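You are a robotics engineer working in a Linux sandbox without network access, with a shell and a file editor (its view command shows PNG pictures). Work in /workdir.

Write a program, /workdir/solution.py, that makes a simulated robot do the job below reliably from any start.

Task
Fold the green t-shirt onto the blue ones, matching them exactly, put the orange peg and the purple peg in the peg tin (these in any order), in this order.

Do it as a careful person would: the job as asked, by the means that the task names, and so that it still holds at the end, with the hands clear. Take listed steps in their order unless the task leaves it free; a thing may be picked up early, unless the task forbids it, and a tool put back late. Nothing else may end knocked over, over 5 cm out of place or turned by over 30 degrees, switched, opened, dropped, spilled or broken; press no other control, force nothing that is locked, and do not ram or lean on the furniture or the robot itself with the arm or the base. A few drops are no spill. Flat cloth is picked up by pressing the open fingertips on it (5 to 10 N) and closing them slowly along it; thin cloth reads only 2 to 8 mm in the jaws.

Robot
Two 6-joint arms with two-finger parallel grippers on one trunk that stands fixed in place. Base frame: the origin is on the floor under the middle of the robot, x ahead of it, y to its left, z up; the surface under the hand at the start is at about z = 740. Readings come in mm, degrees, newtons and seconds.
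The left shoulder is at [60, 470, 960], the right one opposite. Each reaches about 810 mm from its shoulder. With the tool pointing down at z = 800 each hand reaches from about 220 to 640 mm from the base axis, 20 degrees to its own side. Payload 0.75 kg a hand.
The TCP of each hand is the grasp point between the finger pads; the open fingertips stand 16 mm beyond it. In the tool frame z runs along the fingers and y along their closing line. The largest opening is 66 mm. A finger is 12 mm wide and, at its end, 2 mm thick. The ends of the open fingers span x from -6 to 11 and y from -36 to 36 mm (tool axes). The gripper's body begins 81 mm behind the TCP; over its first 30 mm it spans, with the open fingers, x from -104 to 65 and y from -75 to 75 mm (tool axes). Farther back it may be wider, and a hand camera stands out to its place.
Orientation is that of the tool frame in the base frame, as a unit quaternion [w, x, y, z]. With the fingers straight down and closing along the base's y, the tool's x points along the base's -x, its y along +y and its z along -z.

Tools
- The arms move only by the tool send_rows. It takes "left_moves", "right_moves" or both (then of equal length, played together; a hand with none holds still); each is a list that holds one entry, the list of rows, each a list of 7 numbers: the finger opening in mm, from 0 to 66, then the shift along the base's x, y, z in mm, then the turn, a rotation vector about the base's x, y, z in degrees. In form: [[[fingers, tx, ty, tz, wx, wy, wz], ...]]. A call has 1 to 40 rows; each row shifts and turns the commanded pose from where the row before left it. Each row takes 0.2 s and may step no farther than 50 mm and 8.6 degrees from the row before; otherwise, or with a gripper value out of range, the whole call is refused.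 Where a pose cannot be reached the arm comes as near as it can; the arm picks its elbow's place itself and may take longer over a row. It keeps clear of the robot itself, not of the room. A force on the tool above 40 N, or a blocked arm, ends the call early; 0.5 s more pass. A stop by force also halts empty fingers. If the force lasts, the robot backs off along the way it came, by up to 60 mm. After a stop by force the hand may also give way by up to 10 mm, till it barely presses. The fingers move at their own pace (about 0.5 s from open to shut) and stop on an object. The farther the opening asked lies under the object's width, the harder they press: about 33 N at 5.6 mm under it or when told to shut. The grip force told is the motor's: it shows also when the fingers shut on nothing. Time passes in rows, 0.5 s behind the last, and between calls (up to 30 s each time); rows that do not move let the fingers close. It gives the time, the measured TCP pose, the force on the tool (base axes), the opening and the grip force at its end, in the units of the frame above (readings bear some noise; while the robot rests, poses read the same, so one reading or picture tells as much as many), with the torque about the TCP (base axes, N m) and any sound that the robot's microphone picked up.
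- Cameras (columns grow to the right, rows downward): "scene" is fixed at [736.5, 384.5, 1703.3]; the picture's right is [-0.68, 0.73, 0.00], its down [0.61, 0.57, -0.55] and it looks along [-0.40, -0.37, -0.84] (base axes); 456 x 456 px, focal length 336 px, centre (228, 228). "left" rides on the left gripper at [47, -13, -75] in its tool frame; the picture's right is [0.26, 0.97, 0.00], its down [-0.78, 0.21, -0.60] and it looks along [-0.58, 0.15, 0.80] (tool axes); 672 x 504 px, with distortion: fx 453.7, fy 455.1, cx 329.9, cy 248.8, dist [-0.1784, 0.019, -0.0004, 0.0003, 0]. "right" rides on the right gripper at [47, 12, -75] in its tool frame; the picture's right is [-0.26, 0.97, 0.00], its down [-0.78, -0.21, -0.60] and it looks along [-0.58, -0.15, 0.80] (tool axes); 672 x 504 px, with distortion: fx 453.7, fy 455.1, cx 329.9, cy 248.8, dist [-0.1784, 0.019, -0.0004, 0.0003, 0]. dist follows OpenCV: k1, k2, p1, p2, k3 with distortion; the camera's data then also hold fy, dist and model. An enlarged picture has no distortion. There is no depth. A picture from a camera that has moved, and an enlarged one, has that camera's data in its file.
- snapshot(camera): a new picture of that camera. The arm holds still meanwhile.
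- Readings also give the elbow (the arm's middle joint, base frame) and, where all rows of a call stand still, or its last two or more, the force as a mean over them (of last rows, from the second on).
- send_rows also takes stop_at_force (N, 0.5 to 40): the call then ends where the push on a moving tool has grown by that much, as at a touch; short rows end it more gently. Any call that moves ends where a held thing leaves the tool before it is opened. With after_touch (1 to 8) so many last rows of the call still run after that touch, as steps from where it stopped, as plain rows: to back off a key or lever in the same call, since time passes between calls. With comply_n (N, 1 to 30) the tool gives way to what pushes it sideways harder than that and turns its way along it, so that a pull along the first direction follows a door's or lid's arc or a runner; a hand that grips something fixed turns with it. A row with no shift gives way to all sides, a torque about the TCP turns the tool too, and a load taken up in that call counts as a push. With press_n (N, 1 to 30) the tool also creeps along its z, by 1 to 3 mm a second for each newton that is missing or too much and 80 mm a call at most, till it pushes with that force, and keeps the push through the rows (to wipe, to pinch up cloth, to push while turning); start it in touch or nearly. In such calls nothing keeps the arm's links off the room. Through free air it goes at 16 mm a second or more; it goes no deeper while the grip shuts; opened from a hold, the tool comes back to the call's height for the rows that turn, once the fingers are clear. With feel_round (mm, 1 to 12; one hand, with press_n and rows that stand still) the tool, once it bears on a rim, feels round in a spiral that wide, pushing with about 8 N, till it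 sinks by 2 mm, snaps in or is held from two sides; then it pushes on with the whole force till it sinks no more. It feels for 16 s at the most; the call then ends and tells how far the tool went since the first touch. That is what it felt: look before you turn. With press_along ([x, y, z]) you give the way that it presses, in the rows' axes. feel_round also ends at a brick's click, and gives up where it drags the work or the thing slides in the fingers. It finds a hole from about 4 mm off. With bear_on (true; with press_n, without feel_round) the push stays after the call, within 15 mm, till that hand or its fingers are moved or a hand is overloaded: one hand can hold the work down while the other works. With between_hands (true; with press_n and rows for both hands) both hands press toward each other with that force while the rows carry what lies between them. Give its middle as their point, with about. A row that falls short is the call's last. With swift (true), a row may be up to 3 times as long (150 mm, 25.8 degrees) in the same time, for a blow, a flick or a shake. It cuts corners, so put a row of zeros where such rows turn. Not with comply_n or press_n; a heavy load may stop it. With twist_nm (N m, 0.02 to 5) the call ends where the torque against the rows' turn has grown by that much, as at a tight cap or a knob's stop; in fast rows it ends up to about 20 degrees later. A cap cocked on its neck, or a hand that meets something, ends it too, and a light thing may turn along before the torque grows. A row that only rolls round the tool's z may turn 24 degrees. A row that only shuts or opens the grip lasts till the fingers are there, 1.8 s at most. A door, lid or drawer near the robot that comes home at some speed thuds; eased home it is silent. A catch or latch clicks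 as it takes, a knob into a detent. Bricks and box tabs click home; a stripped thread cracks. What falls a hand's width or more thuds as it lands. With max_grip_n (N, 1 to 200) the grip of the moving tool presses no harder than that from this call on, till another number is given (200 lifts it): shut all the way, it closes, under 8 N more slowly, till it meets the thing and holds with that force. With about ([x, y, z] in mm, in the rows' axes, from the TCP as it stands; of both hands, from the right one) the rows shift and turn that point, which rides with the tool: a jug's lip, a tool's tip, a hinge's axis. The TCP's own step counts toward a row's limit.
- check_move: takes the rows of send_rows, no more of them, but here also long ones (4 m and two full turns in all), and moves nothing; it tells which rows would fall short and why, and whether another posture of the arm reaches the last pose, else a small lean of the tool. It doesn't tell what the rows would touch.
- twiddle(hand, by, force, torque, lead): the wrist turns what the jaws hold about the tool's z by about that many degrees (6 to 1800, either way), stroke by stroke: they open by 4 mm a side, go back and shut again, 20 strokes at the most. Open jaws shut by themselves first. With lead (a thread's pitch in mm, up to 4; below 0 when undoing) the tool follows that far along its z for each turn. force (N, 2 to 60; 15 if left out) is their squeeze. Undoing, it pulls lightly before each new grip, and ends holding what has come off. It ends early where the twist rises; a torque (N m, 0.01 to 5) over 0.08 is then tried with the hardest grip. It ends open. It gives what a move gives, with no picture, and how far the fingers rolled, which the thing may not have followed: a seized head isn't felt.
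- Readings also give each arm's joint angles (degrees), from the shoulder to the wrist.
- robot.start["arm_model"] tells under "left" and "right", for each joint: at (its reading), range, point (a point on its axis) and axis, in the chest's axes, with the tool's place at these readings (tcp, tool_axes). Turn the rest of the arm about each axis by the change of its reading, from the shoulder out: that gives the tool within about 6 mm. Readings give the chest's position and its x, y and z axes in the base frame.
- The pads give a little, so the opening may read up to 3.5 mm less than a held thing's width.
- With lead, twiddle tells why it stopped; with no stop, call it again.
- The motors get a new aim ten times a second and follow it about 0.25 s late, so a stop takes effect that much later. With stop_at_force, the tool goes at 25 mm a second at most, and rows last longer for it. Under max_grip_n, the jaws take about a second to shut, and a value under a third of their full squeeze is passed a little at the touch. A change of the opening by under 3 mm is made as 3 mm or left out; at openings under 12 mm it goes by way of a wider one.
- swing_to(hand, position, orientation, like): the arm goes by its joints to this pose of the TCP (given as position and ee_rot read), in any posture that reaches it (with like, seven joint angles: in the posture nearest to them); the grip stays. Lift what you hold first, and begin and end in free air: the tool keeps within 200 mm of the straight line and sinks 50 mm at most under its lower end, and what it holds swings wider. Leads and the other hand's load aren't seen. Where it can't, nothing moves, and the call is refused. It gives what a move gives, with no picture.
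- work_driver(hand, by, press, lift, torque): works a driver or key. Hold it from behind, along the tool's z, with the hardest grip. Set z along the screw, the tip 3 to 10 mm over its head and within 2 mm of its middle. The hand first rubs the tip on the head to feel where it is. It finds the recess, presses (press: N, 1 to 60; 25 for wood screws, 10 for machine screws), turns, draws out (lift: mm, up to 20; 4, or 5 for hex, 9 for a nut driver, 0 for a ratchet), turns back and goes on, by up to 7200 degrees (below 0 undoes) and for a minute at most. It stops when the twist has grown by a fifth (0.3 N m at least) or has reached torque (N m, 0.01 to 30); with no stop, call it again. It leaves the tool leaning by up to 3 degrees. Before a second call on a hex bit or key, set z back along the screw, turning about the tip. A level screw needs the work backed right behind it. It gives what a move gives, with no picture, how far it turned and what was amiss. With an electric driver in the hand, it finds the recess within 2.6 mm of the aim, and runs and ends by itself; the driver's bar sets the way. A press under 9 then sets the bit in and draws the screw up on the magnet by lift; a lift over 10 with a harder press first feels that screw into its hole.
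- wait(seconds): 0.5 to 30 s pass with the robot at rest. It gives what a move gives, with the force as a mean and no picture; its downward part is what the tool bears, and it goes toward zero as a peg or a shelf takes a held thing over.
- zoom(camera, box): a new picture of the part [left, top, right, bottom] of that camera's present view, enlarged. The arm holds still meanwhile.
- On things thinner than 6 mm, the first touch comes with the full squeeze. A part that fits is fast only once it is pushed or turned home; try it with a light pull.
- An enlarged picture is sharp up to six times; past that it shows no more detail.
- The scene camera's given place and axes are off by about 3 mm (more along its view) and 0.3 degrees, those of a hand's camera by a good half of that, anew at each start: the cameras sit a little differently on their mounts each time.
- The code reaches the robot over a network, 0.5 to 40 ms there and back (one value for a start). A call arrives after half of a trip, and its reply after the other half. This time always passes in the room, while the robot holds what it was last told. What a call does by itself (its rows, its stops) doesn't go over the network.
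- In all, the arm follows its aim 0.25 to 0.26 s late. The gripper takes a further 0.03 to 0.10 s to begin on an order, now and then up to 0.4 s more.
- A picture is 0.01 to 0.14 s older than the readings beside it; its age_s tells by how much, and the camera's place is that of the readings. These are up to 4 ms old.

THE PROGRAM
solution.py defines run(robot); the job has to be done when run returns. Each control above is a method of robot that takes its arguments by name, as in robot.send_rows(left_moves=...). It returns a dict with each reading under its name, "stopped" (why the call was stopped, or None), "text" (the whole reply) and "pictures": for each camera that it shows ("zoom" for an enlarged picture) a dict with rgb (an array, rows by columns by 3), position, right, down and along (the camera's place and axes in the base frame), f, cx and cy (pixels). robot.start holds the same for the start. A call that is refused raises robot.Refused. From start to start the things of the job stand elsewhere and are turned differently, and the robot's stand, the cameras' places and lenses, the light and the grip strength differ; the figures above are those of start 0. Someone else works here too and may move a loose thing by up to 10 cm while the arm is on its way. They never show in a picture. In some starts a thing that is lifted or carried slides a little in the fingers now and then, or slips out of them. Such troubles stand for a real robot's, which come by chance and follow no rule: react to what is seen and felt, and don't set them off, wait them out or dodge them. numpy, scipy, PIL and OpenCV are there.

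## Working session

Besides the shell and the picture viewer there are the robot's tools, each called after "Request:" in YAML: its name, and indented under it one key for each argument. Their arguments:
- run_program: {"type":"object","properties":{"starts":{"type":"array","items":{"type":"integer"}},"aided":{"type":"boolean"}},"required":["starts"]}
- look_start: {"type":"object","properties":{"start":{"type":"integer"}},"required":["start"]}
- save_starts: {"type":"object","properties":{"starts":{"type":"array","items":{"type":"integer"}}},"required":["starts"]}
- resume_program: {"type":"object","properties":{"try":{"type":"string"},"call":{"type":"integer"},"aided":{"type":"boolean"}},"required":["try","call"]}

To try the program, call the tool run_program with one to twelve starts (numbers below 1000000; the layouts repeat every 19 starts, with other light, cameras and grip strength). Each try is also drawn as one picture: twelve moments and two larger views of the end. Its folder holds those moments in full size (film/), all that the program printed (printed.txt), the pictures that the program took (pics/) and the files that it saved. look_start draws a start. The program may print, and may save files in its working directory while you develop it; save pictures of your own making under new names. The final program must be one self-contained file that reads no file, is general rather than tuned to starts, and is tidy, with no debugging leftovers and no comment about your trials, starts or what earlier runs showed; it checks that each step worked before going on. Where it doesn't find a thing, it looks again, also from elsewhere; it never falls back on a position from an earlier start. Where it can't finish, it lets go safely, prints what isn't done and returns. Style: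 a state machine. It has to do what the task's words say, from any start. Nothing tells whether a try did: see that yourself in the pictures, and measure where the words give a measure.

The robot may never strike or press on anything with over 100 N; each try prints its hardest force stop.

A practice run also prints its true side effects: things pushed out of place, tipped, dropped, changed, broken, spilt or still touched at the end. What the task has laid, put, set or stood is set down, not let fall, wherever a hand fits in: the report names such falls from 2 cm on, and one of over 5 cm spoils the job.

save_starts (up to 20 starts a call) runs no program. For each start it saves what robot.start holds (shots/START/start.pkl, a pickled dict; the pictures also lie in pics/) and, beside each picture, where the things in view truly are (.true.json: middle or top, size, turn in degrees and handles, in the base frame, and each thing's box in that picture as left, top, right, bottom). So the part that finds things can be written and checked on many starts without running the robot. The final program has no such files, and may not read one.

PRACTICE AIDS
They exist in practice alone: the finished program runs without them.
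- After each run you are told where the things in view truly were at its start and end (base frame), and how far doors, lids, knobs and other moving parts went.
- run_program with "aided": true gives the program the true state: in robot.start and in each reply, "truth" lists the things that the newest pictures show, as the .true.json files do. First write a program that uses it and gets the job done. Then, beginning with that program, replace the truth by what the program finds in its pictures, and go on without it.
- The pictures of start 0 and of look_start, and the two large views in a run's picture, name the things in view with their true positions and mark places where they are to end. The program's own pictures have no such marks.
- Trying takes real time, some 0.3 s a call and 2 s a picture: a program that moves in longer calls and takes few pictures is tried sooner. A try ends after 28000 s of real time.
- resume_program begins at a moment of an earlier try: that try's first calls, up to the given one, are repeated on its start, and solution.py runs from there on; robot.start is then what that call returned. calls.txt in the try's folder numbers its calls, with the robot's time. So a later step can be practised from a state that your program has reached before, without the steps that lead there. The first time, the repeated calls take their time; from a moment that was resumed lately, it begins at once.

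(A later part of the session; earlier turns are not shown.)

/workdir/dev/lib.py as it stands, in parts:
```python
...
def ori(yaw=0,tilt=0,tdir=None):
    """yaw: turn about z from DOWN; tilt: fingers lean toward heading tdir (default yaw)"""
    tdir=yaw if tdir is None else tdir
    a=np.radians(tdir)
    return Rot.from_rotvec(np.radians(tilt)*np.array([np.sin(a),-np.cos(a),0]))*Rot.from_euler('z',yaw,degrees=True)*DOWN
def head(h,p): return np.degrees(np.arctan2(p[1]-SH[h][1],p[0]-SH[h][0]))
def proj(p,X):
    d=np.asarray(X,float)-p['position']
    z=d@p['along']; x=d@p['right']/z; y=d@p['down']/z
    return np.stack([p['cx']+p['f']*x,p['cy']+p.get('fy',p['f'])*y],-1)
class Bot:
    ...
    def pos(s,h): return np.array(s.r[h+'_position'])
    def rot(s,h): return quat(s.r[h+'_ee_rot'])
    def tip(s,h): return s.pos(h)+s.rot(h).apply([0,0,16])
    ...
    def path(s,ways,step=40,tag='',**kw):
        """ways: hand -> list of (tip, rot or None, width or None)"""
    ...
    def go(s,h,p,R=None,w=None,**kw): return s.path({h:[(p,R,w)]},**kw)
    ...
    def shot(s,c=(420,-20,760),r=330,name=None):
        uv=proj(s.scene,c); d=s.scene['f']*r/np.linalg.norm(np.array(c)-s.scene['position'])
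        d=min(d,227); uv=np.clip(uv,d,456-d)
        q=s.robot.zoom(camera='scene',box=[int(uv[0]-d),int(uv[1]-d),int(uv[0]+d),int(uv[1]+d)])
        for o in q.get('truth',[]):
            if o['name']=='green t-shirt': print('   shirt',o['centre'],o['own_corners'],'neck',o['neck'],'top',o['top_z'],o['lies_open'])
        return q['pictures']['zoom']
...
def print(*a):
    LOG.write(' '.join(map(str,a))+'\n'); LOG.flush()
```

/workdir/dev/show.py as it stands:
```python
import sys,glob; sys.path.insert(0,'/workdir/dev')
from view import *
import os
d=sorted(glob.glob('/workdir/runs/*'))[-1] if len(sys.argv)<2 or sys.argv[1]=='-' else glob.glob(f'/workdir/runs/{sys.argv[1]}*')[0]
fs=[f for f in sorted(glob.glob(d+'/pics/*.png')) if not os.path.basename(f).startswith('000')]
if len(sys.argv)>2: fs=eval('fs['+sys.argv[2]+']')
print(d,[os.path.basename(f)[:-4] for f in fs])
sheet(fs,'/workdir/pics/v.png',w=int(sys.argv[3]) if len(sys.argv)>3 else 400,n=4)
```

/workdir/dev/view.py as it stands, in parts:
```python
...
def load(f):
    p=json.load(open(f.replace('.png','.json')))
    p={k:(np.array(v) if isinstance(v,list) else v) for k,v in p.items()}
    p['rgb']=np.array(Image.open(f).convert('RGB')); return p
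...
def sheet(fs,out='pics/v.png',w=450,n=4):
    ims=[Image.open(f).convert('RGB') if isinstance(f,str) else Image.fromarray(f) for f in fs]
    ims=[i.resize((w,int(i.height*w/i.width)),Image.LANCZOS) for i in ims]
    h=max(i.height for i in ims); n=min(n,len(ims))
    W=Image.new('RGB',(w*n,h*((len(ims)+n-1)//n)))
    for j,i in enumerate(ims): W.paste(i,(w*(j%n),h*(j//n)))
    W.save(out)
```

Request:
run_program:
  starts: [9,12]
  aided: true

```text
start 9: the program ran to its end; ended at 175 s after 156 calls; force stops 0; side effects: none; picture: runs/005_start9/film.png
truly, at the start (base frame, mm): green t-shirt middle [440.0, -43.0, 742.0], its own corners (two of the hem, then the upper outer ends) [[214.0, -217.0, 742.0], [203.0, 116.0, 742.0], [547.0, 213.0, 743.0], [562.0, -291.0, 742.0]], the middle of its top edge [643.0, -36.0, 742.0], 100% lying open; orange peg middle [298.0, 201.0, 748.0], turned 174.0 degrees; wash tin top [655.0, -368.0, 744.0], turned -78.0 degrees; purple peg middle [581.0, 346.0, 748.0], turned 45.0 degrees; folded blue t-shirt middle [343.0, -493.0, 771.0], turned -91.0 degrees; folded blue t-shirt middle [341.0, -492.0, 750.0], turned -94.0 degrees
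truly, at the end (base frame, mm): green t-shirt middle [440.0, -43.0, 742.0], its own corners (two of the hem, then the upper outer ends) [[214.0, -217.0, 742.0], [203.0, 116.0, 742.0], [547.0, 213.0, 743.0], [562.0, -291.0, 742.0]], the middle of its top edge [643.0, -36.0, 742.0], 100% lying open; orange peg middle [298.0, 201.0, 748.0], turned 174.0 degrees; wash tin top [655.0, -368.0, 744.0], turned -78.0 degrees; purple peg middle [581.0, 346.0, 748.0], turned 45.0 degrees; folded blue t-shirt middle [343.0, -493.0, 771.0], turned -91.0 degrees; folded blue t-shirt middle [341.0, -492.0, 750.0], turned -94.0 degrees; peg tin middle [655.0, -368.0, 762.0], turned -78.0 degrees

start 12: the program ran to its end; ended at 174 s after 156 calls; force stops 0; side effects: none; picture: runs/005_start12/film.png
truly, at the start (base frame, mm): green t-shirt middle [413.0, -20.0, 742.0], its own corners (two of the hem, then the upper outer ends) [[182.0, -187.0, 742.0], [182.0, 146.0, 742.0], [528.0, 232.0, 743.0], [528.0, -272.0, 743.0]], the middle of its top edge [616.0, -20.0, 742.0], 100% lying open; orange peg middle [284.0, 188.0, 748.0], turned 148.0 degrees; wash tin top [559.0, -361.0, 744.0], turned -90.0 degrees; purple peg middle [538.0, 329.0, 748.0], turned 50.0 degrees; peg tin middle [559.0, -361.0, 762.0], turned -90.0 degrees; folded blue t-shirt middle [295.0, -390.0, 771.0], turned -89.0 degrees; folded blue t-shirt middle [293.0, -387.0, 750.0], turned -92.0 degrees; potted basil middle [797.0, -710.0, 822.0], turned -90.0 degrees
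truly, at the end (base frame, mm): green t-shirt middle [413.0, -20.0, 742.0], its own corners (two of the hem, then the upper outer ends) [[182.0, -187.0, 742.0], [182.0, 146.0, 742.0], [528.0, 232.0, 743.0], [528.0, -272.0, 743.0]], the middle of its top edge [616.0, -20.0, 742.0], 100% lying open; orange peg middle [284.0, 188.0, 748.0], turned 148.0 degrees; wash tin top [559.0, -361.0, 744.0], turned -90.0 degrees; purple peg middle [538.0, 329.0, 748.0], turned 50.0 degrees; folded blue t-shirt middle [295.0, -390.0, 771.0], turned -89.0 degrees; folded blue t-shirt middle [293.0, -387.0, 750.0], turned -92.0 degrees; peg tin middle [559.0, -361.0, 762.0], turned -90.0 degrees
```

```bash
cd /workdir; ls -l --time-style=full-iso runs/005*/{solution.py,log.txt} runs/006*/{solution.py,log.txt}; sed -n 2,36p runs/005*/log.txt | cut -c1-140
```

```text
-rw-r--r-- 1 agent agent 18374 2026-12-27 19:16:57.795286522 +0000 runs/005_start12/log.txt
-rw-r--r-- 1 agent agent  5702 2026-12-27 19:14:01.295758108 +0000 runs/005_start12/solution.py
-rw-r--r-- 1 agent agent 18313 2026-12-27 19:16:56.199789520 +0000 runs/005_start9/log.txt
-rw-r--r-- 1 agent agent  5702 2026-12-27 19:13:57.569413865 +0000 runs/005_start9/solution.py
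4.7 [2s] r tip=[ 398.1 -154.3  863.8] dp=[-1.9 -4.4  3.8] dr=[ 0.3 -0.1 -0.3] F=[-3.4, -3.3, 0.1] w=66.0 g=0.1 
5.4 [0, 0, -30][1s] r tip=[ 400.9 -151.9  838.5] dp=[ 0.8 -2.   8.5] dr=[ 0.5 -0.4 -0.3] F=[0.5, 1.1, 1.2] w=66.0 g=0.0 
6.1 [0, 0, 5][2s] r tip=[ 400.5 -151.9  838. ] dp=[ 0.4 -2.   3. ] dr=[ 0.5 -0.4 -0.3] F=[-0.5, -0.2, 0.4] w=66.0 g=0.2 
6.8 [0, 0, 5][1s] r tip=[ 398.5 -153.7  837.9] dp=[-1.5 -3.7 -2.1] dr=[-0.   0.1 -0.2] F=[-1.5, -1.5, -0.8] w=66.0 g=0.1 
7.5 [0, 0, 5][1s] r tip=[ 396.7 -155.5  838.4] dp=[-3.1 -5.4 -6.6] dr=[-0.4  0.6 -0.3] F=[-1.9, -2.1, -1.6] w=66.0 g=0.0 
8.2 [0, 0, 5][1s] r tip=[ 397.  -155.1  841. ] dp=[-2.8 -4.9 -9. ] dr=[-0.6  0.8 -0.2] F=[-0.4, -1.2, -1.7] w=66.0 g=0.2 
8.9 [0, 0, 10][1s] r tip=[ 395.5 -156.2  845.3] dp=[ -4.1  -5.9 -14.7] dr=[-1.1  1.3 -0.2] F=[-0.2, 0.2, -2.3] w=66.0 g=0.0 
9.6 [0, 0, 30][1s] r tip=[ 397.5 -154.7  874.7] dp=[ -2.2  -4.4 -15.3] dr=[-1.   1.2 -0.2] F=[0.0, -1.1, -2.2] w=66.0 g=0.1 
10.3 [0, 0, -10][1s] r tip=[ 399.1 -153.2  874. ] dp=[-0.7 -3.  -6. ] dr=[-0.6  0.8 -0.2] F=[3.3, 4.2, 0.2] w=66.0 g=0.2 
11.1 [0, 0, -10][1s] r tip=[ 398.8 -152.6  869. ] dp=[-1.1 -2.6 -1. ] dr=[-0.1  0.3 -0.2] F=[2.7, 2.1, 1.1] w=66.0 g=0.1 
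11.8 [0, 0, -10][1s] r tip=[ 400.3 -151.7  865.5] dp=[ 0.2 -1.8  5.5] dr=[ 0.4 -0.3 -0.2] F=[0.3, 0.6, 1.5] w=66.0 g=0.0 
12.5 [0, 0, 0][1s] r tip=[ 400.2 -151.6  865.3] dp=[ 0.1 -1.7  5.3] dr=[ 0.4 -0.3 -0.2] F=[0.0, 1.6, 2.5] w=66.0 g=0.1 
13.2 [20, 0, 0][1s] r tip=[ 416.7 -151.8  863.5] dp=[-3.4 -1.9  3.5] dr=[ 0.4 -0.3 -0.1] F=[-3.7, -3.8, 0.5] w=66.0 g=0.1 
13.9 [-20, 0, 0][1s] r tip=[ 398.3 -154.2  848.9] dp=[ -1.4  -3.9 -11.1] dr=[-0.9  1.1  0.1] F=[4.4, 2.9, -1.3] w=66.0 g=0.0 
14.6 [0, 20, 0][1s] r tip=[ 398.8 -133.7  863.5] dp=[-1.3 -3.8  3.5] dr=[ 0.4 -0.3  0.1] F=[-4.9, -3.3, -1.0] w=66.0 g=0.0 
15.3 [0, -20, 0][1s] r tip=[ 396.2 -152.1  849.2] dp=[ -3.5  -1.8 -10.8] dr=[-1.   1.2 -0.1] F=[4.4, 4.4, -1.1] w=66.0 g=0.2 
16.1 [0, 0, 0][1s] r tip=[ 396.1 -152.4  849.3] dp=[ -3.6  -2.1 -10.7] dr=[-0.9  1.1  0.1] F=[4.8, 4.7, -1.3] w=66.0 g=0.1 
17.8 [1s] r tip=[535.6 -23.3 858.6] dp=[-4.4 -3.2 -1.4] dr=[-0.2  0.1  0.1] F=[-4.2, -3.8, 0.2] w=66.0 g=0.0 
18.5 [0, 0, -30][1s] r tip=[538.4 -21.3 834.7] dp=[-1.7 -1.3  4.6] dr=[ 0.2 -0.4  0.1] F=[0.9, 1.0, 1.7] w=66.0 g=0.1 
19.2 [0, 0, 5][1s] r tip=[538.3 -21.4 833.9] dp=[-1.8 -1.4 -1.2] dr=[ 0.2 -0.4  0.1] F=[-1.4, -0.6, 1.6] w=66.0 g=0.1 
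19.9 [0, 0, 5][1s] r tip=[536.8 -23.2 832.7] dp=[-3.2 -3.1 -7.3] dr=[-0.2  0.1  0. ] F=[-1.3, -1.1, -0.9] w=66.0 g=0.0 
20.6 [0, 0, 5][1s] r tip=[535.6 -24.  832.6] dp=[ -4.3  -3.8 -12.3] dr=[-0.7  0.6  0.1] F=[-4.6, -2.8, -0.9] w=66.0 g=0.0 
21.3 [0, 0, 5][1s] r tip=[535.1 -24.6 833. ] dp=[ -4.7  -4.4 -16.9] dr=[-0.9  0.8  0.1] F=[-1.5, -2.0, -1.1] w=66.0 g=0.1 
22.0 [0, 0, 10][1s] r tip=[534.6 -25.1 836.2] dp=[ -5.1  -4.8 -23.6] dr=[-1.3  1.2  0.1] F=[-0.9, -1.3, -2.5] w=66.0 g=0.0 
22.7 [0, 0, 30][1s] r tip=[535.4 -24.4 859.2] dp=[ -4.2  -4.  -30.5] dr=[-1.7  1.6  0.1] F=[0.8, -0.7, -1.9] w=66.0 g=0.1 
23.4 [0, 0, -10][1s] r tip=[536.9 -23.  860. ] dp=[ -2.8  -2.7 -19.8] dr=[-1.1  1.2  0.1] F=[6.9, 5.0, 0.0] w=66.0 g=0.0 
24.3 [0, 0, -10][1s] r tip=[537.5 -22.3 857.1] dp=[ -2.3  -2.1 -12.8] dr=[-0.9  0.8  0.1] F=[4.4, 4.0, 0.3] w=66.0 g=0.0 
25.0 [0, 0, -10][1s] r tip=[537.4 -22.3 852.1] dp=[-2.5 -2.2 -7.9] dr=[-0.5  0.4  0.1] F=[3.4, 3.0, 0.8] w=66.0 g=0.1 
25.7 [0, 0, 0][1s] r tip=[537.4 -22.3 851.9] dp=[-2.5 -2.2 -8.1] dr=[-0.5  0.4  0.1] F=[2.9, 2.8, 0.8] w=66.0 g=0.1 
26.4 [20, 0, 0][1s] r tip=[555.9 -21.8 859.5] dp=[-4.2 -1.8 -0.6] dr=[ 0.1 -0.1 -0. ] F=[-6.2, -5.1, 1.3] w=66.0 g=0.1 
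27.1 [-20, 0, 0][1s] r tip=[536.  -24.9 833.2] dp=[ -3.6  -4.5 -26.5] dr=[-1.5  1.8  0. ] F=[6.4, 6.9, -2.2] w=66.0 g=0.1 
27.8 [0, 20, 0][1s] r tip=[537.5  -3.3 859.8] dp=[-2.6 -3.3 -0.3] dr=[ 0.1 -0.1 -0. ] F=[-5.1, -5.5, -0.1] w=66.0 g=0.0 
28.5 [0, -20, 0][1s] r tip=[534.8 -23.  833. ] dp=[ -4.8  -2.6 -26.7] dr=[-1.6  1.6  0.1] F=[6.3, 5.3, -2.4] w=66.0 g=0.0 
29.2 [0, 0, 0][1s] r tip=[534.8 -23.5 834.3] dp=[ -4.9  -3.1 -25.5] dr=[-1.5  1.5 -0. ] F=[6.8, 7.1, -2.1] w=66.0 g=0.1 
31.4 [2s] r tip=[261.7 116.3 899.6] dp=[ 1.6 -3.8 -0.4] dr=[ 0.3 -0.5 -0.1] F=[-3.0, -7.4, -1.0] w=66.0 g=0.0 ls: cannot access 'runs/006*/solution.py': No such file or directory
ls: cannot access 'runs/006*/log.txt': No such file or directory
```

```bash
cd /workdir && cat > dev/kin.py <<'EOF'
import numpy as np
from scipy.spatial.transform import Rotation as Rot
J=[0,1,3,4,5,6]
def rodr(a,t):
    K=np.array([[0,-a[2],a[1]],[a[2],0,-a[0]],[-a[1],a[0],0]]); return np.eye(3)+np.sin(t)*K+(1-np.cos(t))*K@K
class Kin:
    def __init__(s,m,chest=(0,0,960)):
        s.at=np.array(m['at'])[J]; s.pt=np.array(m['point'])[J]+chest; s.ax=np.array(m['axis'])[J]; s.ax/=np.linalg.norm(s.ax,axis=1)[:,None]
        s.lim=np.array(m['range'])[J]; s.tcp=np.array(m['tcp'])+chest; s.R=Rot.from_matrix(np.array(m['tool_axes']).T).as_matrix()
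    def fk(s,q,jac=False):
        R=np.eye(3); t=np.zeros(3); A=[];P=[]
        for i in range(6):
            A.append(R@s.ax[i]); P.append(R@s.pt[i]+t)
            Q=rodr(s.ax[i],np.radians(q[i]-s.at[i])); t=t+R@(s.pt[i]-Q@s.pt[i]); R=R@Q
        p=R@s.tcp+t
        if jac:
            A=np.array(A); return p,R@s.R,np.vstack([np.cross(A,p-np.array(P)).T,A.T*200])
        return p,R@s.R
    def ik(s,p,R,q):
        q=np.array(q,float)
        for _ in range(40):
            a,B,Jm=s.fk(q,True); e=np.r_[p-a,200*Rot.from_matrix(R@B.T).as_rotvec()]
            if np.linalg.norm(e)<0.05: break
            d=np.degrees(np.linalg.solve(Jm.T@Jm+25*np.eye(6),Jm.T@e)); q=q+d*min(1,15/np.abs(d).max())
        return q
EOF
python3 -c "
import sys,pickle; sys.path.insert(0,'dev')
from kin import *
np.set_printoptions(precision=2,suppress=True,linewidth=200)
for run in ('005_start9','005_start12'):
  data,am=pickle.load(open(f'runs/{run}/data.pkl','rb'))
  for h in ('right','left'):
    k=Kin(am[h]); D=[d for d in data if d['h']==h]
    E=[];Q=[];fe=[]
    for d in D:
        q=d['q'][J]; fe.append(np.linalg.norm(k.fk(q)[0]-d['p']))
        qm=k.ik(d['p'],d['r'],q); qc=k.ik(d['cp'],d['cr'],q); E.append(qm-qc); Q.append(qc)
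    E=np.array(E);Q=np.array(Q); dQ=np.diff(Q,axis=0,prepend=Q[:1])
    print(run,h,'fk err',max(fe))
    if run=='005_start9' and h=='right':
        for i in list(range(0,17))+list(range(51,76)): print(D[i]['tag'].ljust(12),Q[i].round(0),dQ[i].round(1),E[i])
    for j in range(6): print(' j',j,'up %.2f %.2f'%(E[dQ[:,j]>4,j].mean(),E[dQ[:,j]>4,j].std()),'down %.2f %.2f'%(E[dQ[:,j]<-4,j].mean(),E[dQ[:,j]<-4,j].std()))
" 2>/dev/null
```

```text
005_start9 right fk err 0.8678518782869701
to           [43. 28. 86.  0. 66. -0.] [0. 0. 0. 0. 0. 0.] [-0.15 -0.98  0.84  0.92  0.42 -0.32]
[0, 0, -30]  [43. 30. 88.  0. 62. -0.] [-0.   2.6  1.9 -0.  -4.5  0. ] [-0.24 -1.04  0.36  1.09  0.31 -0.66]
[0, 0, 5]    [43. 30. 88.  0. 62. -0.] [ 0.  -0.5 -0.3 -0.   0.7  0. ] [-0.23 -0.59  0.74  1.02 -0.37 -0.62]
[0, 0, 5]    [43. 30. 87.  0. 63. -0.] [-0.  -0.4 -0.3  0.   0.8 -0. ] [-0.2  -0.15  0.86  1.   -0.31 -0.57]
[0, 0, 5]    [43. 29. 87.  0. 64. -0.] [ 0.  -0.4 -0.3 -0.   0.7  0. ] [-0.2   0.29  0.92  1.02 -0.45 -0.58]
[0, 0, 5]    [43. 29. 87.  0. 65. -0.] [-0.  -0.4 -0.3 -0.   0.8  0. ] [-0.24  0.72  0.81  1.08 -0.31 -0.64]
[0, 0, 10]   [43. 28. 86.  0. 66. -0.] [ 0.  -0.8 -0.7 -0.   1.5  0. ] [-0.26  1.42  0.85  1.1  -0.33 -0.8 ]
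[0, 0, 30]   [43. 26. 84.  0. 71. -0.] [-0.  -2.2 -2.6 -0.   4.7  0. ] [-0.24  1.73  0.6   1.07 -0.38 -0.68]
[0, 0, -10]  [43. 26. 84.  0. 69. -0.] [-0.   0.7  0.9  0.  -1.6 -0. ] [-0.24  1.   -0.22  1.03  0.45 -0.67]
[0, 0, -10]  [43. 27. 85.  0. 68. -0.] [-0.   0.7  0.9  0.  -1.6 -0. ] [-0.19  0.33 -0.14  0.93  0.47 -0.6 ]
[0, 0, -10]  [43. 28. 86.  0. 66. -0.] [ 0.   0.8  0.8 -0.  -1.6 -0. ] [-0.21 -0.45  0.1   0.95  0.38 -0.65]
[0, 0, 0]    [43. 28. 86.  0. 66. -0.] [-0.  0. -0. -0.  0.  0.] [-0.21 -0.45  0.17  0.95  0.32 -0.65]
[20, 0, 0]   [42. 31. 82.  0. 68. -2.] [-1.6  2.7 -4.6 -0.   1.9 -1.6] [-0.16 -0.92  1.24  1.02 -0.41 -0.36]
[-20, 0, 0]  [43. 28. 86.  0. 66. -0.] [ 1.6 -2.7  4.6  0.  -1.9  1.6] [-0.7   1.6  -0.27  1.03  0.52 -1.19]
[0, 20, 0]   [45. 30. 82.  0. 68.  2.] [ 1.7  2.5 -4.3  0.   1.8  1.7] [-0.54 -0.76  0.79  0.89 -0.13 -0.94]
[0, -20, 0]  [43. 28. 86.  0. 66. -0.] [-1.7 -2.5  4.3 -0.  -1.8 -1.7] [-0.25  1.69 -0.39  1.05  0.53 -0.6 ]
[0, 0, 0]    [43. 28. 86.  0. 66. -0.] [-0. -0.  0.  0. -0.  0.] [-0.3   1.54 -0.14  1.05  0.44 -0.65]
rnd          [ 50.  33.  92.  -0.  55. -25.] [-21.2 -10.7  39.5  -0.   -9.  -25. ] [-0.28  1.06 -0.14  1.72  0.98 -1.12]
rnd          [ 65.  47.  60.  -0.  69. -35.] [ 15.2  13.4 -31.8  -0.   14.5  -9.7] [-0.42 -0.02 -0.06  1.19  0.84 -0.69]
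rnd          [ 55.  22. 111.  -0.  42. -18.] [-10.1 -24.2  51.6   0.  -27.4  16.4] [-0.11  1.22 -0.22  1.51  0.91 -1.49]
rnd          [25. 51. 57.  0. 49. -0.] [-30.4  29.  -54.7   0.    7.5  18.4] [-0.19 -1.09  2.51  1.58 -1.38 -1.68]
rnd          [ 38.  18. 110.  -0.  52. -12.] [ 13.6 -33.7  52.9  -0.    2.6 -11.8] [-0.85  1.23 -0.16  1.58 -0.13 -1.35]
rnd          [ 49.  30.  84.  -0.  61. -15.] [ 10.6  12.8 -25.6  -0.    8.4  -3.1] [-0.76 -0.97  1.03  1.44  0.27 -1.22]
rnd          [ 51.  51.  58.  -0.  63. -18.] [  1.9  20.  -26.4  -0.    2.8  -2.9] [-0.41 -1.08  2.17  1.38 -0.62 -0.9 ]
rnd          [ 44.  29.  88.  -0.  61. -35.] [ -6.9 -21.8  30.5  -0.   -2.6 -17. ] [-0.27  1.79 -0.43  1.41  0.76 -0.88]
rnd          [35. 46. 60.  0. 72. 13.] [ -9.2  17.4 -28.    0.   11.5  47.7] [-0.1  -1.27  2.51  0.76 -1.44 -1.  ]
rnd          [37. 52. 52.  0. 53. -0.] [  1.9   5.6  -7.7  -0.  -19.2 -13. ] [-0.35 -0.76  1.65  1.12  0.05 -1.  ]
rnd          [20. 50. 59.  0. 49. -0.] [-16.9  -1.4   7.    0.   -4.   -0. ] [-0.28  0.15  2.28  1.62 -0.71 -1.76]
rnd          [ 57.  26. 103.   0.  49.   4.] [ 37.4 -24.4  44.    0.    0.2   4. ] [-0.54  1.4  -0.08  0.98 -0.19 -1.33]
rnd          [59. 29. 94.  0. 57. 24.] [ 1.7  3.1 -9.1  0.   7.5 20.1] [-0.13 -0.83  1.12  0.45 -0.65 -0.62]
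rnd          [20. 47. 58.  0. 74. 24.] [-38.8  17.7 -35.9   0.   17.   -0.1] [ 0.02 -1.52  2.81  0.38 -1.66 -0.7 ]
rnd          [ 63.  37.  76.  -0.  66. -34.] [ 42.9  -9.4  18.   -0.   -7.7 -58.2] [-0.85 -0.27  0.25  1.42  0.58 -0.96]
rnd          [39. 53. 54.  0. 44. -0.] [-23.7  15.8 -22.    0.  -22.4  34.2] [-0.11 -0.62  1.74  1.51 -0.34 -1.67]
rnd          [49. 52. 57.  0. 36. -0.] [ 9.9 -0.5  2.7  0.  -7.5 -0. ] [-0.53  0.28  0.4   2.14  0.31 -2.14]
rnd          [57. 40. 70.  0. 68.  7.] [  7.6 -12.9  13.   -0.   31.6   6.8] [-0.46  1.62  0.08  1.04 -0.57 -0.96]
rnd          [55. 49. 62.  0. 56. -0.] [ -1.3   9.1  -8.   -0.  -11.5  -6.8] [-0.5  -1.18  2.27  1.45 -0.31 -1.29]
rnd          [55. 53. 60.  0. 38. -0.] [ -0.3   4.3  -2.6   0.  -18.1  -0. ] [-0.39 -0.74  1.77  1.96 -0.33 -2.05]
rnd          [62. 54. 58.  0. 35. -0.] [ 7.4  0.8 -1.6  0.  -3.2 -0. ] [-0.34 -1.21  2.46  1.97 -0.43 -2.05]
rnd          [68. 50. 58.  0. 46. -0.] [ 6.  -3.6  0.3 -0.  10.9  0. ] [-0.39  1.34  2.01  1.56 -1.4  -1.62]
rnd          [28. 49. 61.  0. 50. -0.] [-40.7  -0.9   2.6  -0.    4.4   0. ] [-0.59 -1.21  2.59  1.64 -1.28 -2.11]
rnd          [ 45.  39.  81.  -0.  56. -19.] [ 16.9 -10.2  19.9  -0.    5.4 -18.5] [-0.87  1.53  0.34  1.79 -0.1  -1.57]
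rnd          [ 49.  21. 114.  -0.  41. -21.] [  4.1 -17.9  33.3  -0.  -14.3  -2.1] [-0.75  1.08 -0.34  1.83  1.15 -1.79]
 j 0 up -0.57 0.24 down -0.21 0.17
 j 1 up -0.93 0.40 down 1.24 0.56
 j 2 up 0.18 0.67 down 1.71 0.77
 j 3 up nan nan down nan nan
 j 4 up -0.77 0.70 down 0.17 0.53
 j 5 up -1.23 0.40 down -1.11 0.27
005_start9 left fk err 1.1237388005887903
 j 0 up -0.70 0.20 down -0.33 0.12
 j 1 up -1.34 0.28 down 0.70 1.06
 j 2 up 0.52 0.75 down 2.16 0.67
 j 3 up nan nan down nan nan
 j 4 up -0.91 0.65 down 0.05 0.64
 j 5 up -1.38 0.36 down -1.09 0.39
005_start12 right fk err 1.0626036256566231
 j 0 up -0.39 0.16 down 0.02 0.17
 j 1 up -1.41 0.23 down 0.63 0.78
 j 2 up 0.84 0.62 down 2.33 0.54
 j 3 up nan nan down nan nan
 j 4 up -1.34 0.40 down -0.58 0.55
 j 5 up -0.48 0.42 down -0.37 0.33
005_start12 left fk err 1.2350791761264148
 j 0 up -0.59 0.20 down -0.10 0.17
 j 1 up -0.99 0.32 down 1.15 1.00
 j 2 up 0.11 0.48 down 1.74 0.62
 j 3 up nan nan down nan nan
 j 4 up -0.64 0.46 down 0.10 0.60
 j 5 up -1.07 0.46 down -0.84 0.44
```

```bash
cd /workdir && cat > dev/e.py <<'EOF'
def run(robot):
    b=Bot(robot)
    data=[]
    def rec(h,tag):
        data.append(dict(h=h,tag=tag,cp=b.cmd[h][0].copy(),cr=b.cmd[h][1].as_matrix(),p=b.pos(h),r=b.rot(h).as_matrix(),q=np.array(b.r[h+'_joint angles']),F=b.r[h+'_wrist_force'],T=b.r[h+'_ft_torque']))
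    k=0
    for h,sg in (('right',-1),('left',1)):
        o='left' if h=='right' else 'right'
        b.go(o,[350,-sg*500,980],ori(0))
        for P,t,dy in (([400,sg*100,860],0,0),([400,sg*100,860],0,-sg*60),([545,sg*-20,860],33,0),([270,-sg*130,860],20,0)):
            P=np.array(P,float); R=ori(head(h,P)+dy,t,head(h,P))
            b.go(h,P,R,0); rec(h,'to')
            for d in ([0,0,-40],[0,0,40],[-15,sg*15,0],[0,0,-70]):
                P=P+d; b.go(h,P,tag=str(d)); rec(h,str(d))
            z=b.shot(b.tip(h),45); uv=proj(z,b.tip(h))
            im=z['rgb'].copy(); cv2.drawMarker(im,tuple(int(x) for x in uv),(255,0,0),0,20,1)
            for ax,c in (([10,0,0],(0,0,255)),([0,10,0],(255,255,0))): cv2.circle(im,tuple(int(x) for x in proj(z,b.tip(h)+ax)),3,c,-1)
            Image.fromarray(im).save(f'm{k}.png'); k+=1
            robot.snapshot(camera=h)
            b.go(h,P+[0,0,90])
        b.go(h,[400,sg*200,950])
    pickle.dump((data,robot.start['arm_model']),open('data.pkl','wb'))
EOF
cat dev/lib.py dev/e.py > solution.py
```

```text
(no output)
```

Request:
run_program:
  starts: [9,8,17]
  aided: true

```text
start 9: the program ran to its end; ended at 63 s after 68 calls; force stops 0; side effects: none; picture: runs/006_start9/film.png
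truly, at the start (base frame, mm): green t-shirt middle [440.0, -43.0, 742.0], its own corners (two of the hem, then the upper outer ends) [[214.0, -217.0, 742.0], [203.0, 116.0, 742.0], [547.0, 213.0, 743.0], [562.0, -291.0, 742.0]], the middle of its top edge [643.0, -36.0, 742.0], 100% lying open; orange peg middle [298.0, 201.0, 748.0], turned 174.0 degrees; wash tin top [655.0, -368.0, 744.0], turned -78.0 degrees; purple peg middle [581.0, 346.0, 748.0], turned 45.0 degrees; folded blue t-shirt middle [343.0, -493.0, 771.0], turned -91.0 degrees; folded blue t-shirt middle [341.0, -492.0, 750.0], turned -94.0 degrees
truly, at the end (base frame, mm): green t-shirt middle [440.0, -43.0, 742.0], its own corners (two of the hem, then the upper outer ends) [[214.0, -217.0, 742.0], [203.0, 116.0, 742.0], [547.0, 213.0, 743.0], [562.0, -291.0, 742.0]], the middle of its top edge [643.0, -36.0, 742.0], 100% lying open; orange peg middle [298.0, 201.0, 748.0], turned 174.0 degrees; wash tin top [655.0, -368.0, 744.0], turned -78.0 degrees; purple peg middle [581.0, 346.0, 748.0], turned 45.0 degrees; folded blue t-shirt middle [343.0, -493.0, 771.0], turned -91.0 degrees; folded blue t-shirt middle [341.0, -492.0, 750.0], turned -94.0 degrees; peg tin middle [655.0, -368.0, 762.0], turned -78.0 degrees

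start 8: the program ran to its end; ended at 63 s after 68 calls; force stops 0; side effects: none; picture: runs/006_start8/film.png
truly, at the start (base frame, mm): green t-shirt middle [413.0, -20.0, 742.0], its own corners (two of the hem, then the upper outer ends) [[182.0, -187.0, 742.0], [182.0, 146.0, 742.0], [528.0, 232.0, 743.0], [528.0, -272.0, 743.0]], the middle of its top edge [616.0, -20.0, 742.0], 100% lying open; orange peg middle [311.0, 220.0, 748.0], turned 22.0 degrees; wash tin top [560.0, -358.0, 744.0], turned -89.0 degrees; purple peg middle [409.0, 325.0, 748.0], turned -80.0 degrees; folded blue t-shirt middle [304.0, -436.0, 771.0], turned -93.0 degrees; folded blue t-shirt middle [303.0, -436.0, 750.0], turned -96.0 degrees; peg tin middle [560.0, -358.0, 762.0], turned -89.0 degrees
truly, at the end (base frame, mm): green t-shirt middle [413.0, -20.0, 742.0], its own corners (two of the hem, then the upper outer ends) [[182.0, -187.0, 742.0], [182.0, 146.0, 742.0], [528.0, 232.0, 743.0], [528.0, -272.0, 743.0]], the middle of its top edge [616.0, -20.0, 742.0], 100% lying open; orange peg middle [311.0, 220.0, 748.0], turned 22.0 degrees; wash tin top [560.0, -358.0, 744.0], turned -89.0 degrees; purple peg middle [409.0, 325.0, 748.0], turned -80.0 degrees; folded blue t-shirt middle [304.0, -436.0, 771.0], turned -93.0 degrees; folded blue t-shirt middle [303.0, -436.0, 750.0], turned -96.0 degrees; peg tin middle [560.0, -358.0, 762.0], turned -89.0 degrees

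start 17: the program ran to its end; ended at 64 s after 68 calls; force stops 0; side effects: none; picture: runs/006_start17/film.png
truly, at the start (base frame, mm): green t-shirt middle [480.0, -72.0, 742.0], its own corners (two of the hem, then the upper outer ends) [[240.0, -226.0, 742.0], [258.0, 107.0, 742.0], [604.0, 173.0, 743.0], [582.0, -329.0, 743.0]], the middle of its top edge [683.0, -82.0, 742.0], 100% lying open; orange peg middle [267.0, 279.0, 748.0], turned 96.0 degrees; wash tin top [620.0, -440.0, 744.0], turned -79.0 degrees; purple peg middle [433.0, 344.0, 748.0], turned 36.0 degrees; folded blue t-shirt middle [342.0, -511.0, 771.0], turned -93.0 degrees; folded blue t-shirt middle [341.0, -511.0, 750.0], turned -96.0 degrees; peg tin middle [620.0, -440.0, 762.0], turned -79.0 degrees
truly, at the end (base frame, mm): green t-shirt middle [480.0, -72.0, 742.0], its own corners (two of the hem, then the upper outer ends) [[240.0, -226.0, 742.0], [258.0, 107.0, 742.0], [604.0, 173.0, 743.0], [582.0, -329.0, 743.0]], the middle of its top edge [683.0, -82.0, 742.0], 100% lying open; orange peg middle [267.0, 279.0, 748.0], turned 96.0 degrees; wash tin top [620.0, -440.0, 744.0], turned -79.0 degrees; purple peg middle [433.0, 344.0, 748.0], turned 36.0 degrees; folded blue t-shirt middle [342.0, -511.0, 771.0], turned -93.0 degrees; folded blue t-shirt middle [341.0, -511.0, 750.0], turned -96.0 degrees; peg tin middle [620.0, -440.0, 762.0], turned -79.0 degrees
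```

```bash
cd /workdir; python3 -c "
import sys,pickle; sys.path.insert(0,'dev')
from kin import *
from view import *
np.set_printoptions(precision=2,suppress=True,linewidth=200)
runs=sorted(glob.glob('runs/006*'))
sheet([f'{r}/m{k}.png' for r in runs for k in range(8)],w=220,n=8)
for run in runs:
  data,am=pickle.load(open(f'{run}/data.pkl','rb'))
  for h in ('right','left'):
    k=Kin(am[h]); D=[d for d in data if d['h']==h]
    E=[];T=[]
    for d in D:
        q=d['q'][J]
        qm=k.ik(d['p'],d['r'],q); qc=k.ik(d['cp'],d['cr'],q); E.append(qc-qm)
        Jm=k.fk(qm,True)[2]; T.append(Jm[:3].T@np.array(d['F'])/1000+Jm[3:].T@np.array(d['T'])/200)
    E=np.array(E);T=np.array(T)
    print(run,h,' | '.join('%.2f %.2f r%.2f'%(*np.polyfit(E[:,j],T[:,j],1),np.corrcoef(E[:,j],T[:,j])[0,1]) for j in range(6)))
"
```

```text
runs/006_start17 right -0.65 0.15 r-0.12 | -0.37 -0.27 r-0.62 | -0.56 -0.12 r-0.49 | 0.06 0.05 r0.26 | 0.18 0.06 r0.21 | -0.01 0.01 r-0.16
runs/006_start17 left 0.35 -0.17 r0.12 | -0.32 -0.21 r-0.46 | -0.76 -0.44 r-0.60 | 0.02 0.02 r0.15 | 0.30 0.03 r0.32 | -0.00 0.00 r-0.01
runs/006_start8 right -0.84 0.51 r-0.40 | -0.43 -0.26 r-0.64 | -0.57 -0.24 r-0.44 | -0.00 -0.02 r-0.01 | 0.12 0.03 r0.15 | 0.01 -0.02 r0.15
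runs/006_start8 left -0.49 0.12 r-0.15 | -0.32 -0.15 r-0.46 | -0.91 -0.45 r-0.68 | -0.02 -0.03 r-0.03 | 0.32 0.10 r0.31 | 0.03 -0.02 r0.52
runs/006_start9 right -0.37 0.20 r-0.23 | -0.31 -0.22 r-0.50 | -0.65 -0.16 r-0.50 | 0.05 0.08 r0.24 | 0.18 0.04 r0.23 | -0.02 0.03 r-0.49
runs/006_start9 left -0.51 0.17 r-0.22 | -0.31 0.06 r-0.51 | -0.38 -0.33 r-0.40 | 0.02 0.00 r0.05 | 0.10 -0.02 r0.15 | 0.01 -0.01 r0.22
```

View /workdir/pics/v.png

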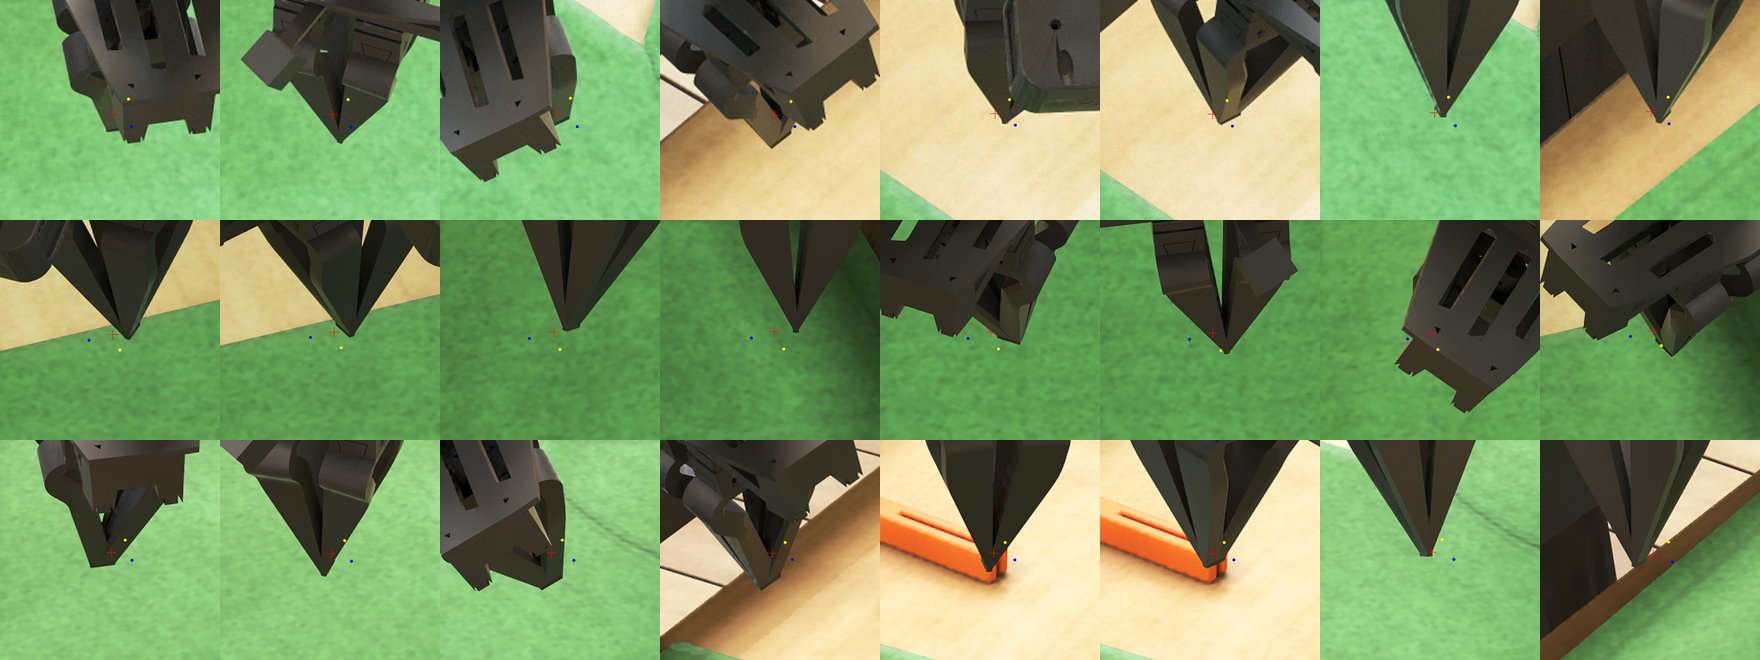

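```bash
cd /workdir
cat > dev/lib.py <<'EOF'
import numpy as np, cv2, time, pickle, os, sys
from scipy.spatial.transform import Rotation as Rot, Slerp
from PIL import Image
np.set_printoptions(precision=1, suppress=True, linewidth=200)
LOG=open('log.txt','w')
def print(*a):
    LOG.write(' '.join(map(str,a))+'\n'); LOG.flush()
def quat(q): return Rot.from_quat([q[1],q[2],q[3],q[0]])
DOWN = Rot.from_matrix(np.diag([-1.,1,-1]))
SH={'left':np.array([60.,470,960]),'right':np.array([60.,-470,960])}
TIP=np.array([0,0,16.])
def ori(yaw=0,tilt=0,tdir=None):
    tdir=yaw if tdir is None else tdir
    a=np.radians(tdir)
    return Rot.from_rotvec(np.radians(tilt)*np.array([np.sin(a),-np.cos(a),0]))*Rot.from_euler('z',yaw,degrees=True)*DOWN
def head(h,p): return np.degrees(np.arctan2(p[1]-SH[h][1],p[0]-SH[h][0]))
def rad(h,p): return np.hypot(p[1]-SH[h][1],p[0]-SH[h][0])
def lean(h,p):
    return float(np.clip((rad(h,p)-580)/3.4+max(0,p[2]-800)/12*(rad(h,p)>540),0,50))
def nat(h,p,yaw=None,t=None):
    return ori(head(h,p) if yaw is None else yaw,lean(h,p) if t is None else t,head(h,p))
def proj(p,X):
    d=np.asarray(X,float)-p['position']
    z=d@p['along']; x=d@p['right']/z; y=d@p['down']/z
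    return np.stack([p['cx']+p['f']*x,p['cy']+p.get('fy',p['f'])*y],-1)
J=[0,1,3,4,5,6]
def rodr(a,t):
    K=np.array([[0,-a[2],a[1]],[a[2],0,-a[0]],[-a[1],a[0],0]]); return np.eye(3)+np.sin(t)*K+(1-np.cos(t))*K@K
class Kin:
    def __init__(s,m,chest=(0,0,960)):
        s.at=np.array(m['at'])[J]; s.pt=np.array(m['point'])[J]+chest; s.ax=np.array(m['axis'])[J]; s.ax/=np.linalg.norm(s.ax,axis=1)[:,None]
        s.lim=np.array(m['range'])[J]; s.tcp=np.array(m['tcp'])+chest; s.R=Rot.from_matrix(np.array(m['tool_axes']).T).as_matrix()
    def fk(s,q,jac=False):
        R=np.eye(3); t=np.zeros(3); A=[];P=[]
        for i in range(6):
            A.append(R@s.ax[i]); P.append(R@s.pt[i]+t)
            Q=rodr(s.ax[i],np.radians(q[i]-s.at[i])); t=t+R@(s.pt[i]-Q@s.pt[i]); R=R@Q
        p=R@s.tcp+t
        if jac:
            A=np.array(A); return p,R@s.R,np.vstack([np.cross(A,p-np.array(P)).T,A.T*200])
        return p,R@s.R
    def ik(s,p,R,q):
        q=np.array(q,float)
        for _ in range(30):
            a,B,Jm=s.fk(q,True); e=np.r_[p-a,200*Rot.from_matrix(R@B.T).as_rotvec()]
            if np.linalg.norm(e)<0.05: break
            d=np.degrees(np.linalg.solve(Jm.T@Jm+25*np.eye(6),Jm.T@e)); q=q+d*min(1,15/np.abs(d).max())
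            q=np.clip(q,s.lim[:,0]+2,s.lim[:,1]-2)
        return q
PLAY=np.array([.2,1.25,.9,.1,.4,.1])
KP=np.array([4.,1.1,1.3,.6,.6,.3])   # N m per degree
class Arm:
    def __init__(s,h,r,model):
        s.h=h; s.k=Kin(model); s.read(r)
        s.w=66. if s.width>60 else (0. if r[h+'_grip_force']>3 else s.width)
        s.rebase()
    def read(s,r):
        h=s.h; s.p=np.array(r[h+'_position']); s.R=quat(r[h+'_ee_rot']); s.width=r[h+'_width']; s.F=np.array(r[h+'_wrist_force'])
        s.q=s.k.ik(s.p,s.R.as_matrix(),np.array(r[h+'_joint angles'])[J]); s.tip=s.p+s.R.apply(TIP)
    def rebase(s):
        s.cp,s.cR=s.p.copy(),s.R; s.qd=s.q.copy(); s.want=(s.tip.copy(),s.R); s.side=np.zeros(6); s.bias=np.zeros(6); s.push=np.zeros(3)
    def row(s,tip,R,w,push):
        q=s.k.ik(tip-R.apply(TIP),R.as_matrix(),s.qd)
        s.side=np.clip(s.side+(q-s.qd)/0.4,-1,1); s.qd=q; s.want=(np.array(tip),R); s.push=push
        Jm=s.k.fk(q,True)[2]
        p,M=s.k.fk(q+PLAY*s.side+s.bias+Jm[:3].T@push/1000/KP); M=Rot.from_matrix(M)
        dp=p-s.cp; dr=np.degrees((M*s.cR.inv()).as_rotvec())
        dp*=min(1,49.5/(np.linalg.norm(dp)+1e-9)); dr*=min(1,8.5/(np.linalg.norm(dr)+1e-9))
        s.cp=s.cp+dp; s.cR=Rot.from_rotvec(np.radians(dr))*s.cR; s.w=w
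        return [float(x) for x in (w,*dp,*dr)]
class Bot:
    def __init__(s,robot):
        s.robot=robot; s.r=robot.start
        st='/workdir/dev/state.pkl'
        if 'scene' in s.r['pictures'] and s.r['clock']<0.5:
            s.a={h:Arm(h,s.r,s.r['arm_model'][h]) for h in SH}; s.scene=s.r['pictures']['scene']; s.m={}
        else:
            s.a,s.scene,s.m=pickle.load(open(RESUME,'rb'))
    def mark(s,name):
        r=s.robot.wait(seconds=0.5); s.upd(r)
        pickle.dump((s.a,s.scene,s.m),open(name+'.pkl','wb')); print('MARK',name,r['clock'])
    def upd(s,r):
        s.r=r
        for a in s.a.values(): a.read(r)
    def say(s,tag,hs):
        for h in hs:
            a=s.a[h]; e=np.degrees((a.R*a.want[1].inv()).as_rotvec())
            print(f"{s.r['clock']:.1f} {tag} {h[0]} tip={a.tip} e={a.tip-a.want[0]} er={np.linalg.norm(e):.1f} F={a.F} w={a.width} {s.r['stopped'] or ''}")
    def path(s,ways,step=35,tag='',learn=False,**kw):
        """ways: hand -> list of dict(p,R,w,f,n)"""
        rows={h:[] for h in ways}
        for k in range(len(next(iter(ways.values())))):
            seg={}; n=1
            for h in ways:
                a=s.a[h]; wp=ways[h][k]; p0,R0=a.want
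                p1=np.array(wp.get('p',p0),float); R1=wp.get('R',R0); rv=(R1*R0.inv()).as_rotvec()
                seg[h]=(p0,p1,R0,rv,a.w,wp.get('w',a.w),a.push,np.array(wp.get('f',(0,0,0)),float),wp.get('ramp',False))
                n=max(n,wp.get('n',1),int(np.ceil(np.linalg.norm(p1-p0)/wp.get('step',step))),int(np.ceil(np.degrees(np.linalg.norm(rv))/7.5)))
            for h in ways:
                p0,p1,R0,rv,w0,w1,f0,f1,ramp=seg[h]
                for i in range(1,n+1):
                    t=i/n; rows[h].append(s.a[h].row(p0+t*(p1-p0),Rot.from_rotvec(t*rv)*R0,w0+t*(w1-w0) if ramp else w1,f0+t*(f1-f0)))
        n=len(next(iter(rows.values()))); t=time.time()
        for i in range(0,n,40):
            s.upd(s.robot.send_rows(**{h+'_moves':[v[i:i+40]] for h,v in rows.items()},**kw))
            if s.r['stopped']: break
        s.say(tag+f'[{time.time()-t:.0f}s]',rows)
        for h in rows:
            a=s.a[h]
            if s.r['stopped']: a.rebase()
            elif learn: a.bias+=np.clip(a.qd-a.q,-2,2)*learn
    def go(s,h,p=None,R=None,w=None,tag='',learn=False,**k):
        d={a:b for a,b in dict(p=p,R=R,w=w,**k).items() if b is not None}
        s.path({h:[d]},tag=tag,learn=learn)
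    def shot(s,c=(420,-20,760),r=330):
        uv=proj(s.scene,c); d=s.scene['f']*r/np.linalg.norm(np.array(c)-s.scene['position'])
        d=min(d,227); uv=np.clip(uv,d,456-d)
        q=s.robot.zoom(camera='scene',box=[int(uv[0]-d),int(uv[1]-d),int(uv[0]+d),int(uv[1]+d)])
        for o in q.get('truth',[]):
            if o['name']=='green t-shirt':
                s.shirt=o; print('   shirt',*[np.array(x).astype(int) for x in o['own_corners']],'neck',o['neck'],'top',o['top_z'],o['lies_open'])
        return q['pictures']['zoom']
    def truth(s,name):
        return [o for o in s.r['truth'] if o['name']==name]
def shirt_frame(o):
    c=np.array(o['own_corners'])[:,:2]; O=(c[0]+c[1])/2; u=np.array(o['neck'][:2])-O; u/=np.linalg.norm(u); v=np.array([-u[1],u[0]])
    return lambda a,b,z=0: np.r_[O+a*u+b*v,740+z]
UP=np.array([0,0,1.])
def pinch(b,spec,force=6,n=6):
    """spec: hand -> (tip centre when open, R, opening, tip centre when shut)"""
    b.path({h:[dict(p=s[0]+35*UP,R=s[1],w=s[2])] for h,s in spec.items()},tag='hover',learn=.7)
    b.path({h:[dict(p=s[0]+2*UP,n=2),dict(f=(0,0,-force),n=2)] for h,s in spec.items()},tag='press')
    b.path({h:[dict(p=s[3]+2*UP,w=0,ramp=True,n=n,f=(0,0,-force)),dict(n=1,f=(0,0,-force))] for h,s in spec.items()},tag='close')
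EOF
cat > dev/e.py <<'EOF'
def run(robot):
    b=Bot(robot)
    S=shirt_frame(b.truth('green t-shirt')[0])
    x0=S(0,0)[0]
    b.path({h:[dict(p=(350,sg*200,900),R=nat(h,(350,sg*200,900)))] for h,sg in (('left',1),('right',-1))},learn=1)
    for sg,own,oth in ((1,'left','right'),(-1,'right','left')):
        uh=max(20,248-S(0,sg*150)[0])
        A=S(uh,sg*152); B=S(335,sg*232)
        # hem: closing along the arm's normal; sleeve: closing along y
        RA=nat(oth,A); RB=nat(own,B,yaw=0 if lean(own,B)<4 else None)
        b.path({own:[dict(p=B+120*UP,R=RB)],oth:[dict(p=A+120*UP,R=RA)]},learn=.7)
        pinch(b,{own:(B,RB,30,B),oth:(A,RA,30,A)})
        b.shot()
        W={own:[],oth:[]}
        for ph in np.radians([30,60,90,120,150,175]):
            for h,u,v in ((own,335,232),(oth,uh,152)):
                r=v-94.5-8
                p=S(u,sg*(94.5+r*np.cos(ph)),8+0.75*r*np.sin(ph))
                W[h].append(dict(p=p,R=nat(h,p,yaw=(-sg*np.degrees(ph)/4 if h==own else None)),step=25))
        b.path({h:W[h][:3] for h in W},tag='up'); b.shot()
        b.path({h:W[h][3:] for h in W},tag='over'); b.shot()
        b.path({h:[dict(w=25,n=2),dict(p=b.a[h].want[0]+70*UP-40*np.r_[np.cos(np.radians(head(h,b.a[h].tip))),np.sin(np.radians(head(h,b.a[h].tip))),0])] for h in W},tag='let go')
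        b.path({h:[dict(p=(330,s*300,900),R=nat(h,(330,s*300,900)))] for h,s in (('left',1),('right',-1))},learn=.7)
        b.shot()
    b.mark('sides')
EOF
cat dev/lib.py dev/e.py > solution.py
```

```text
(no output)
```

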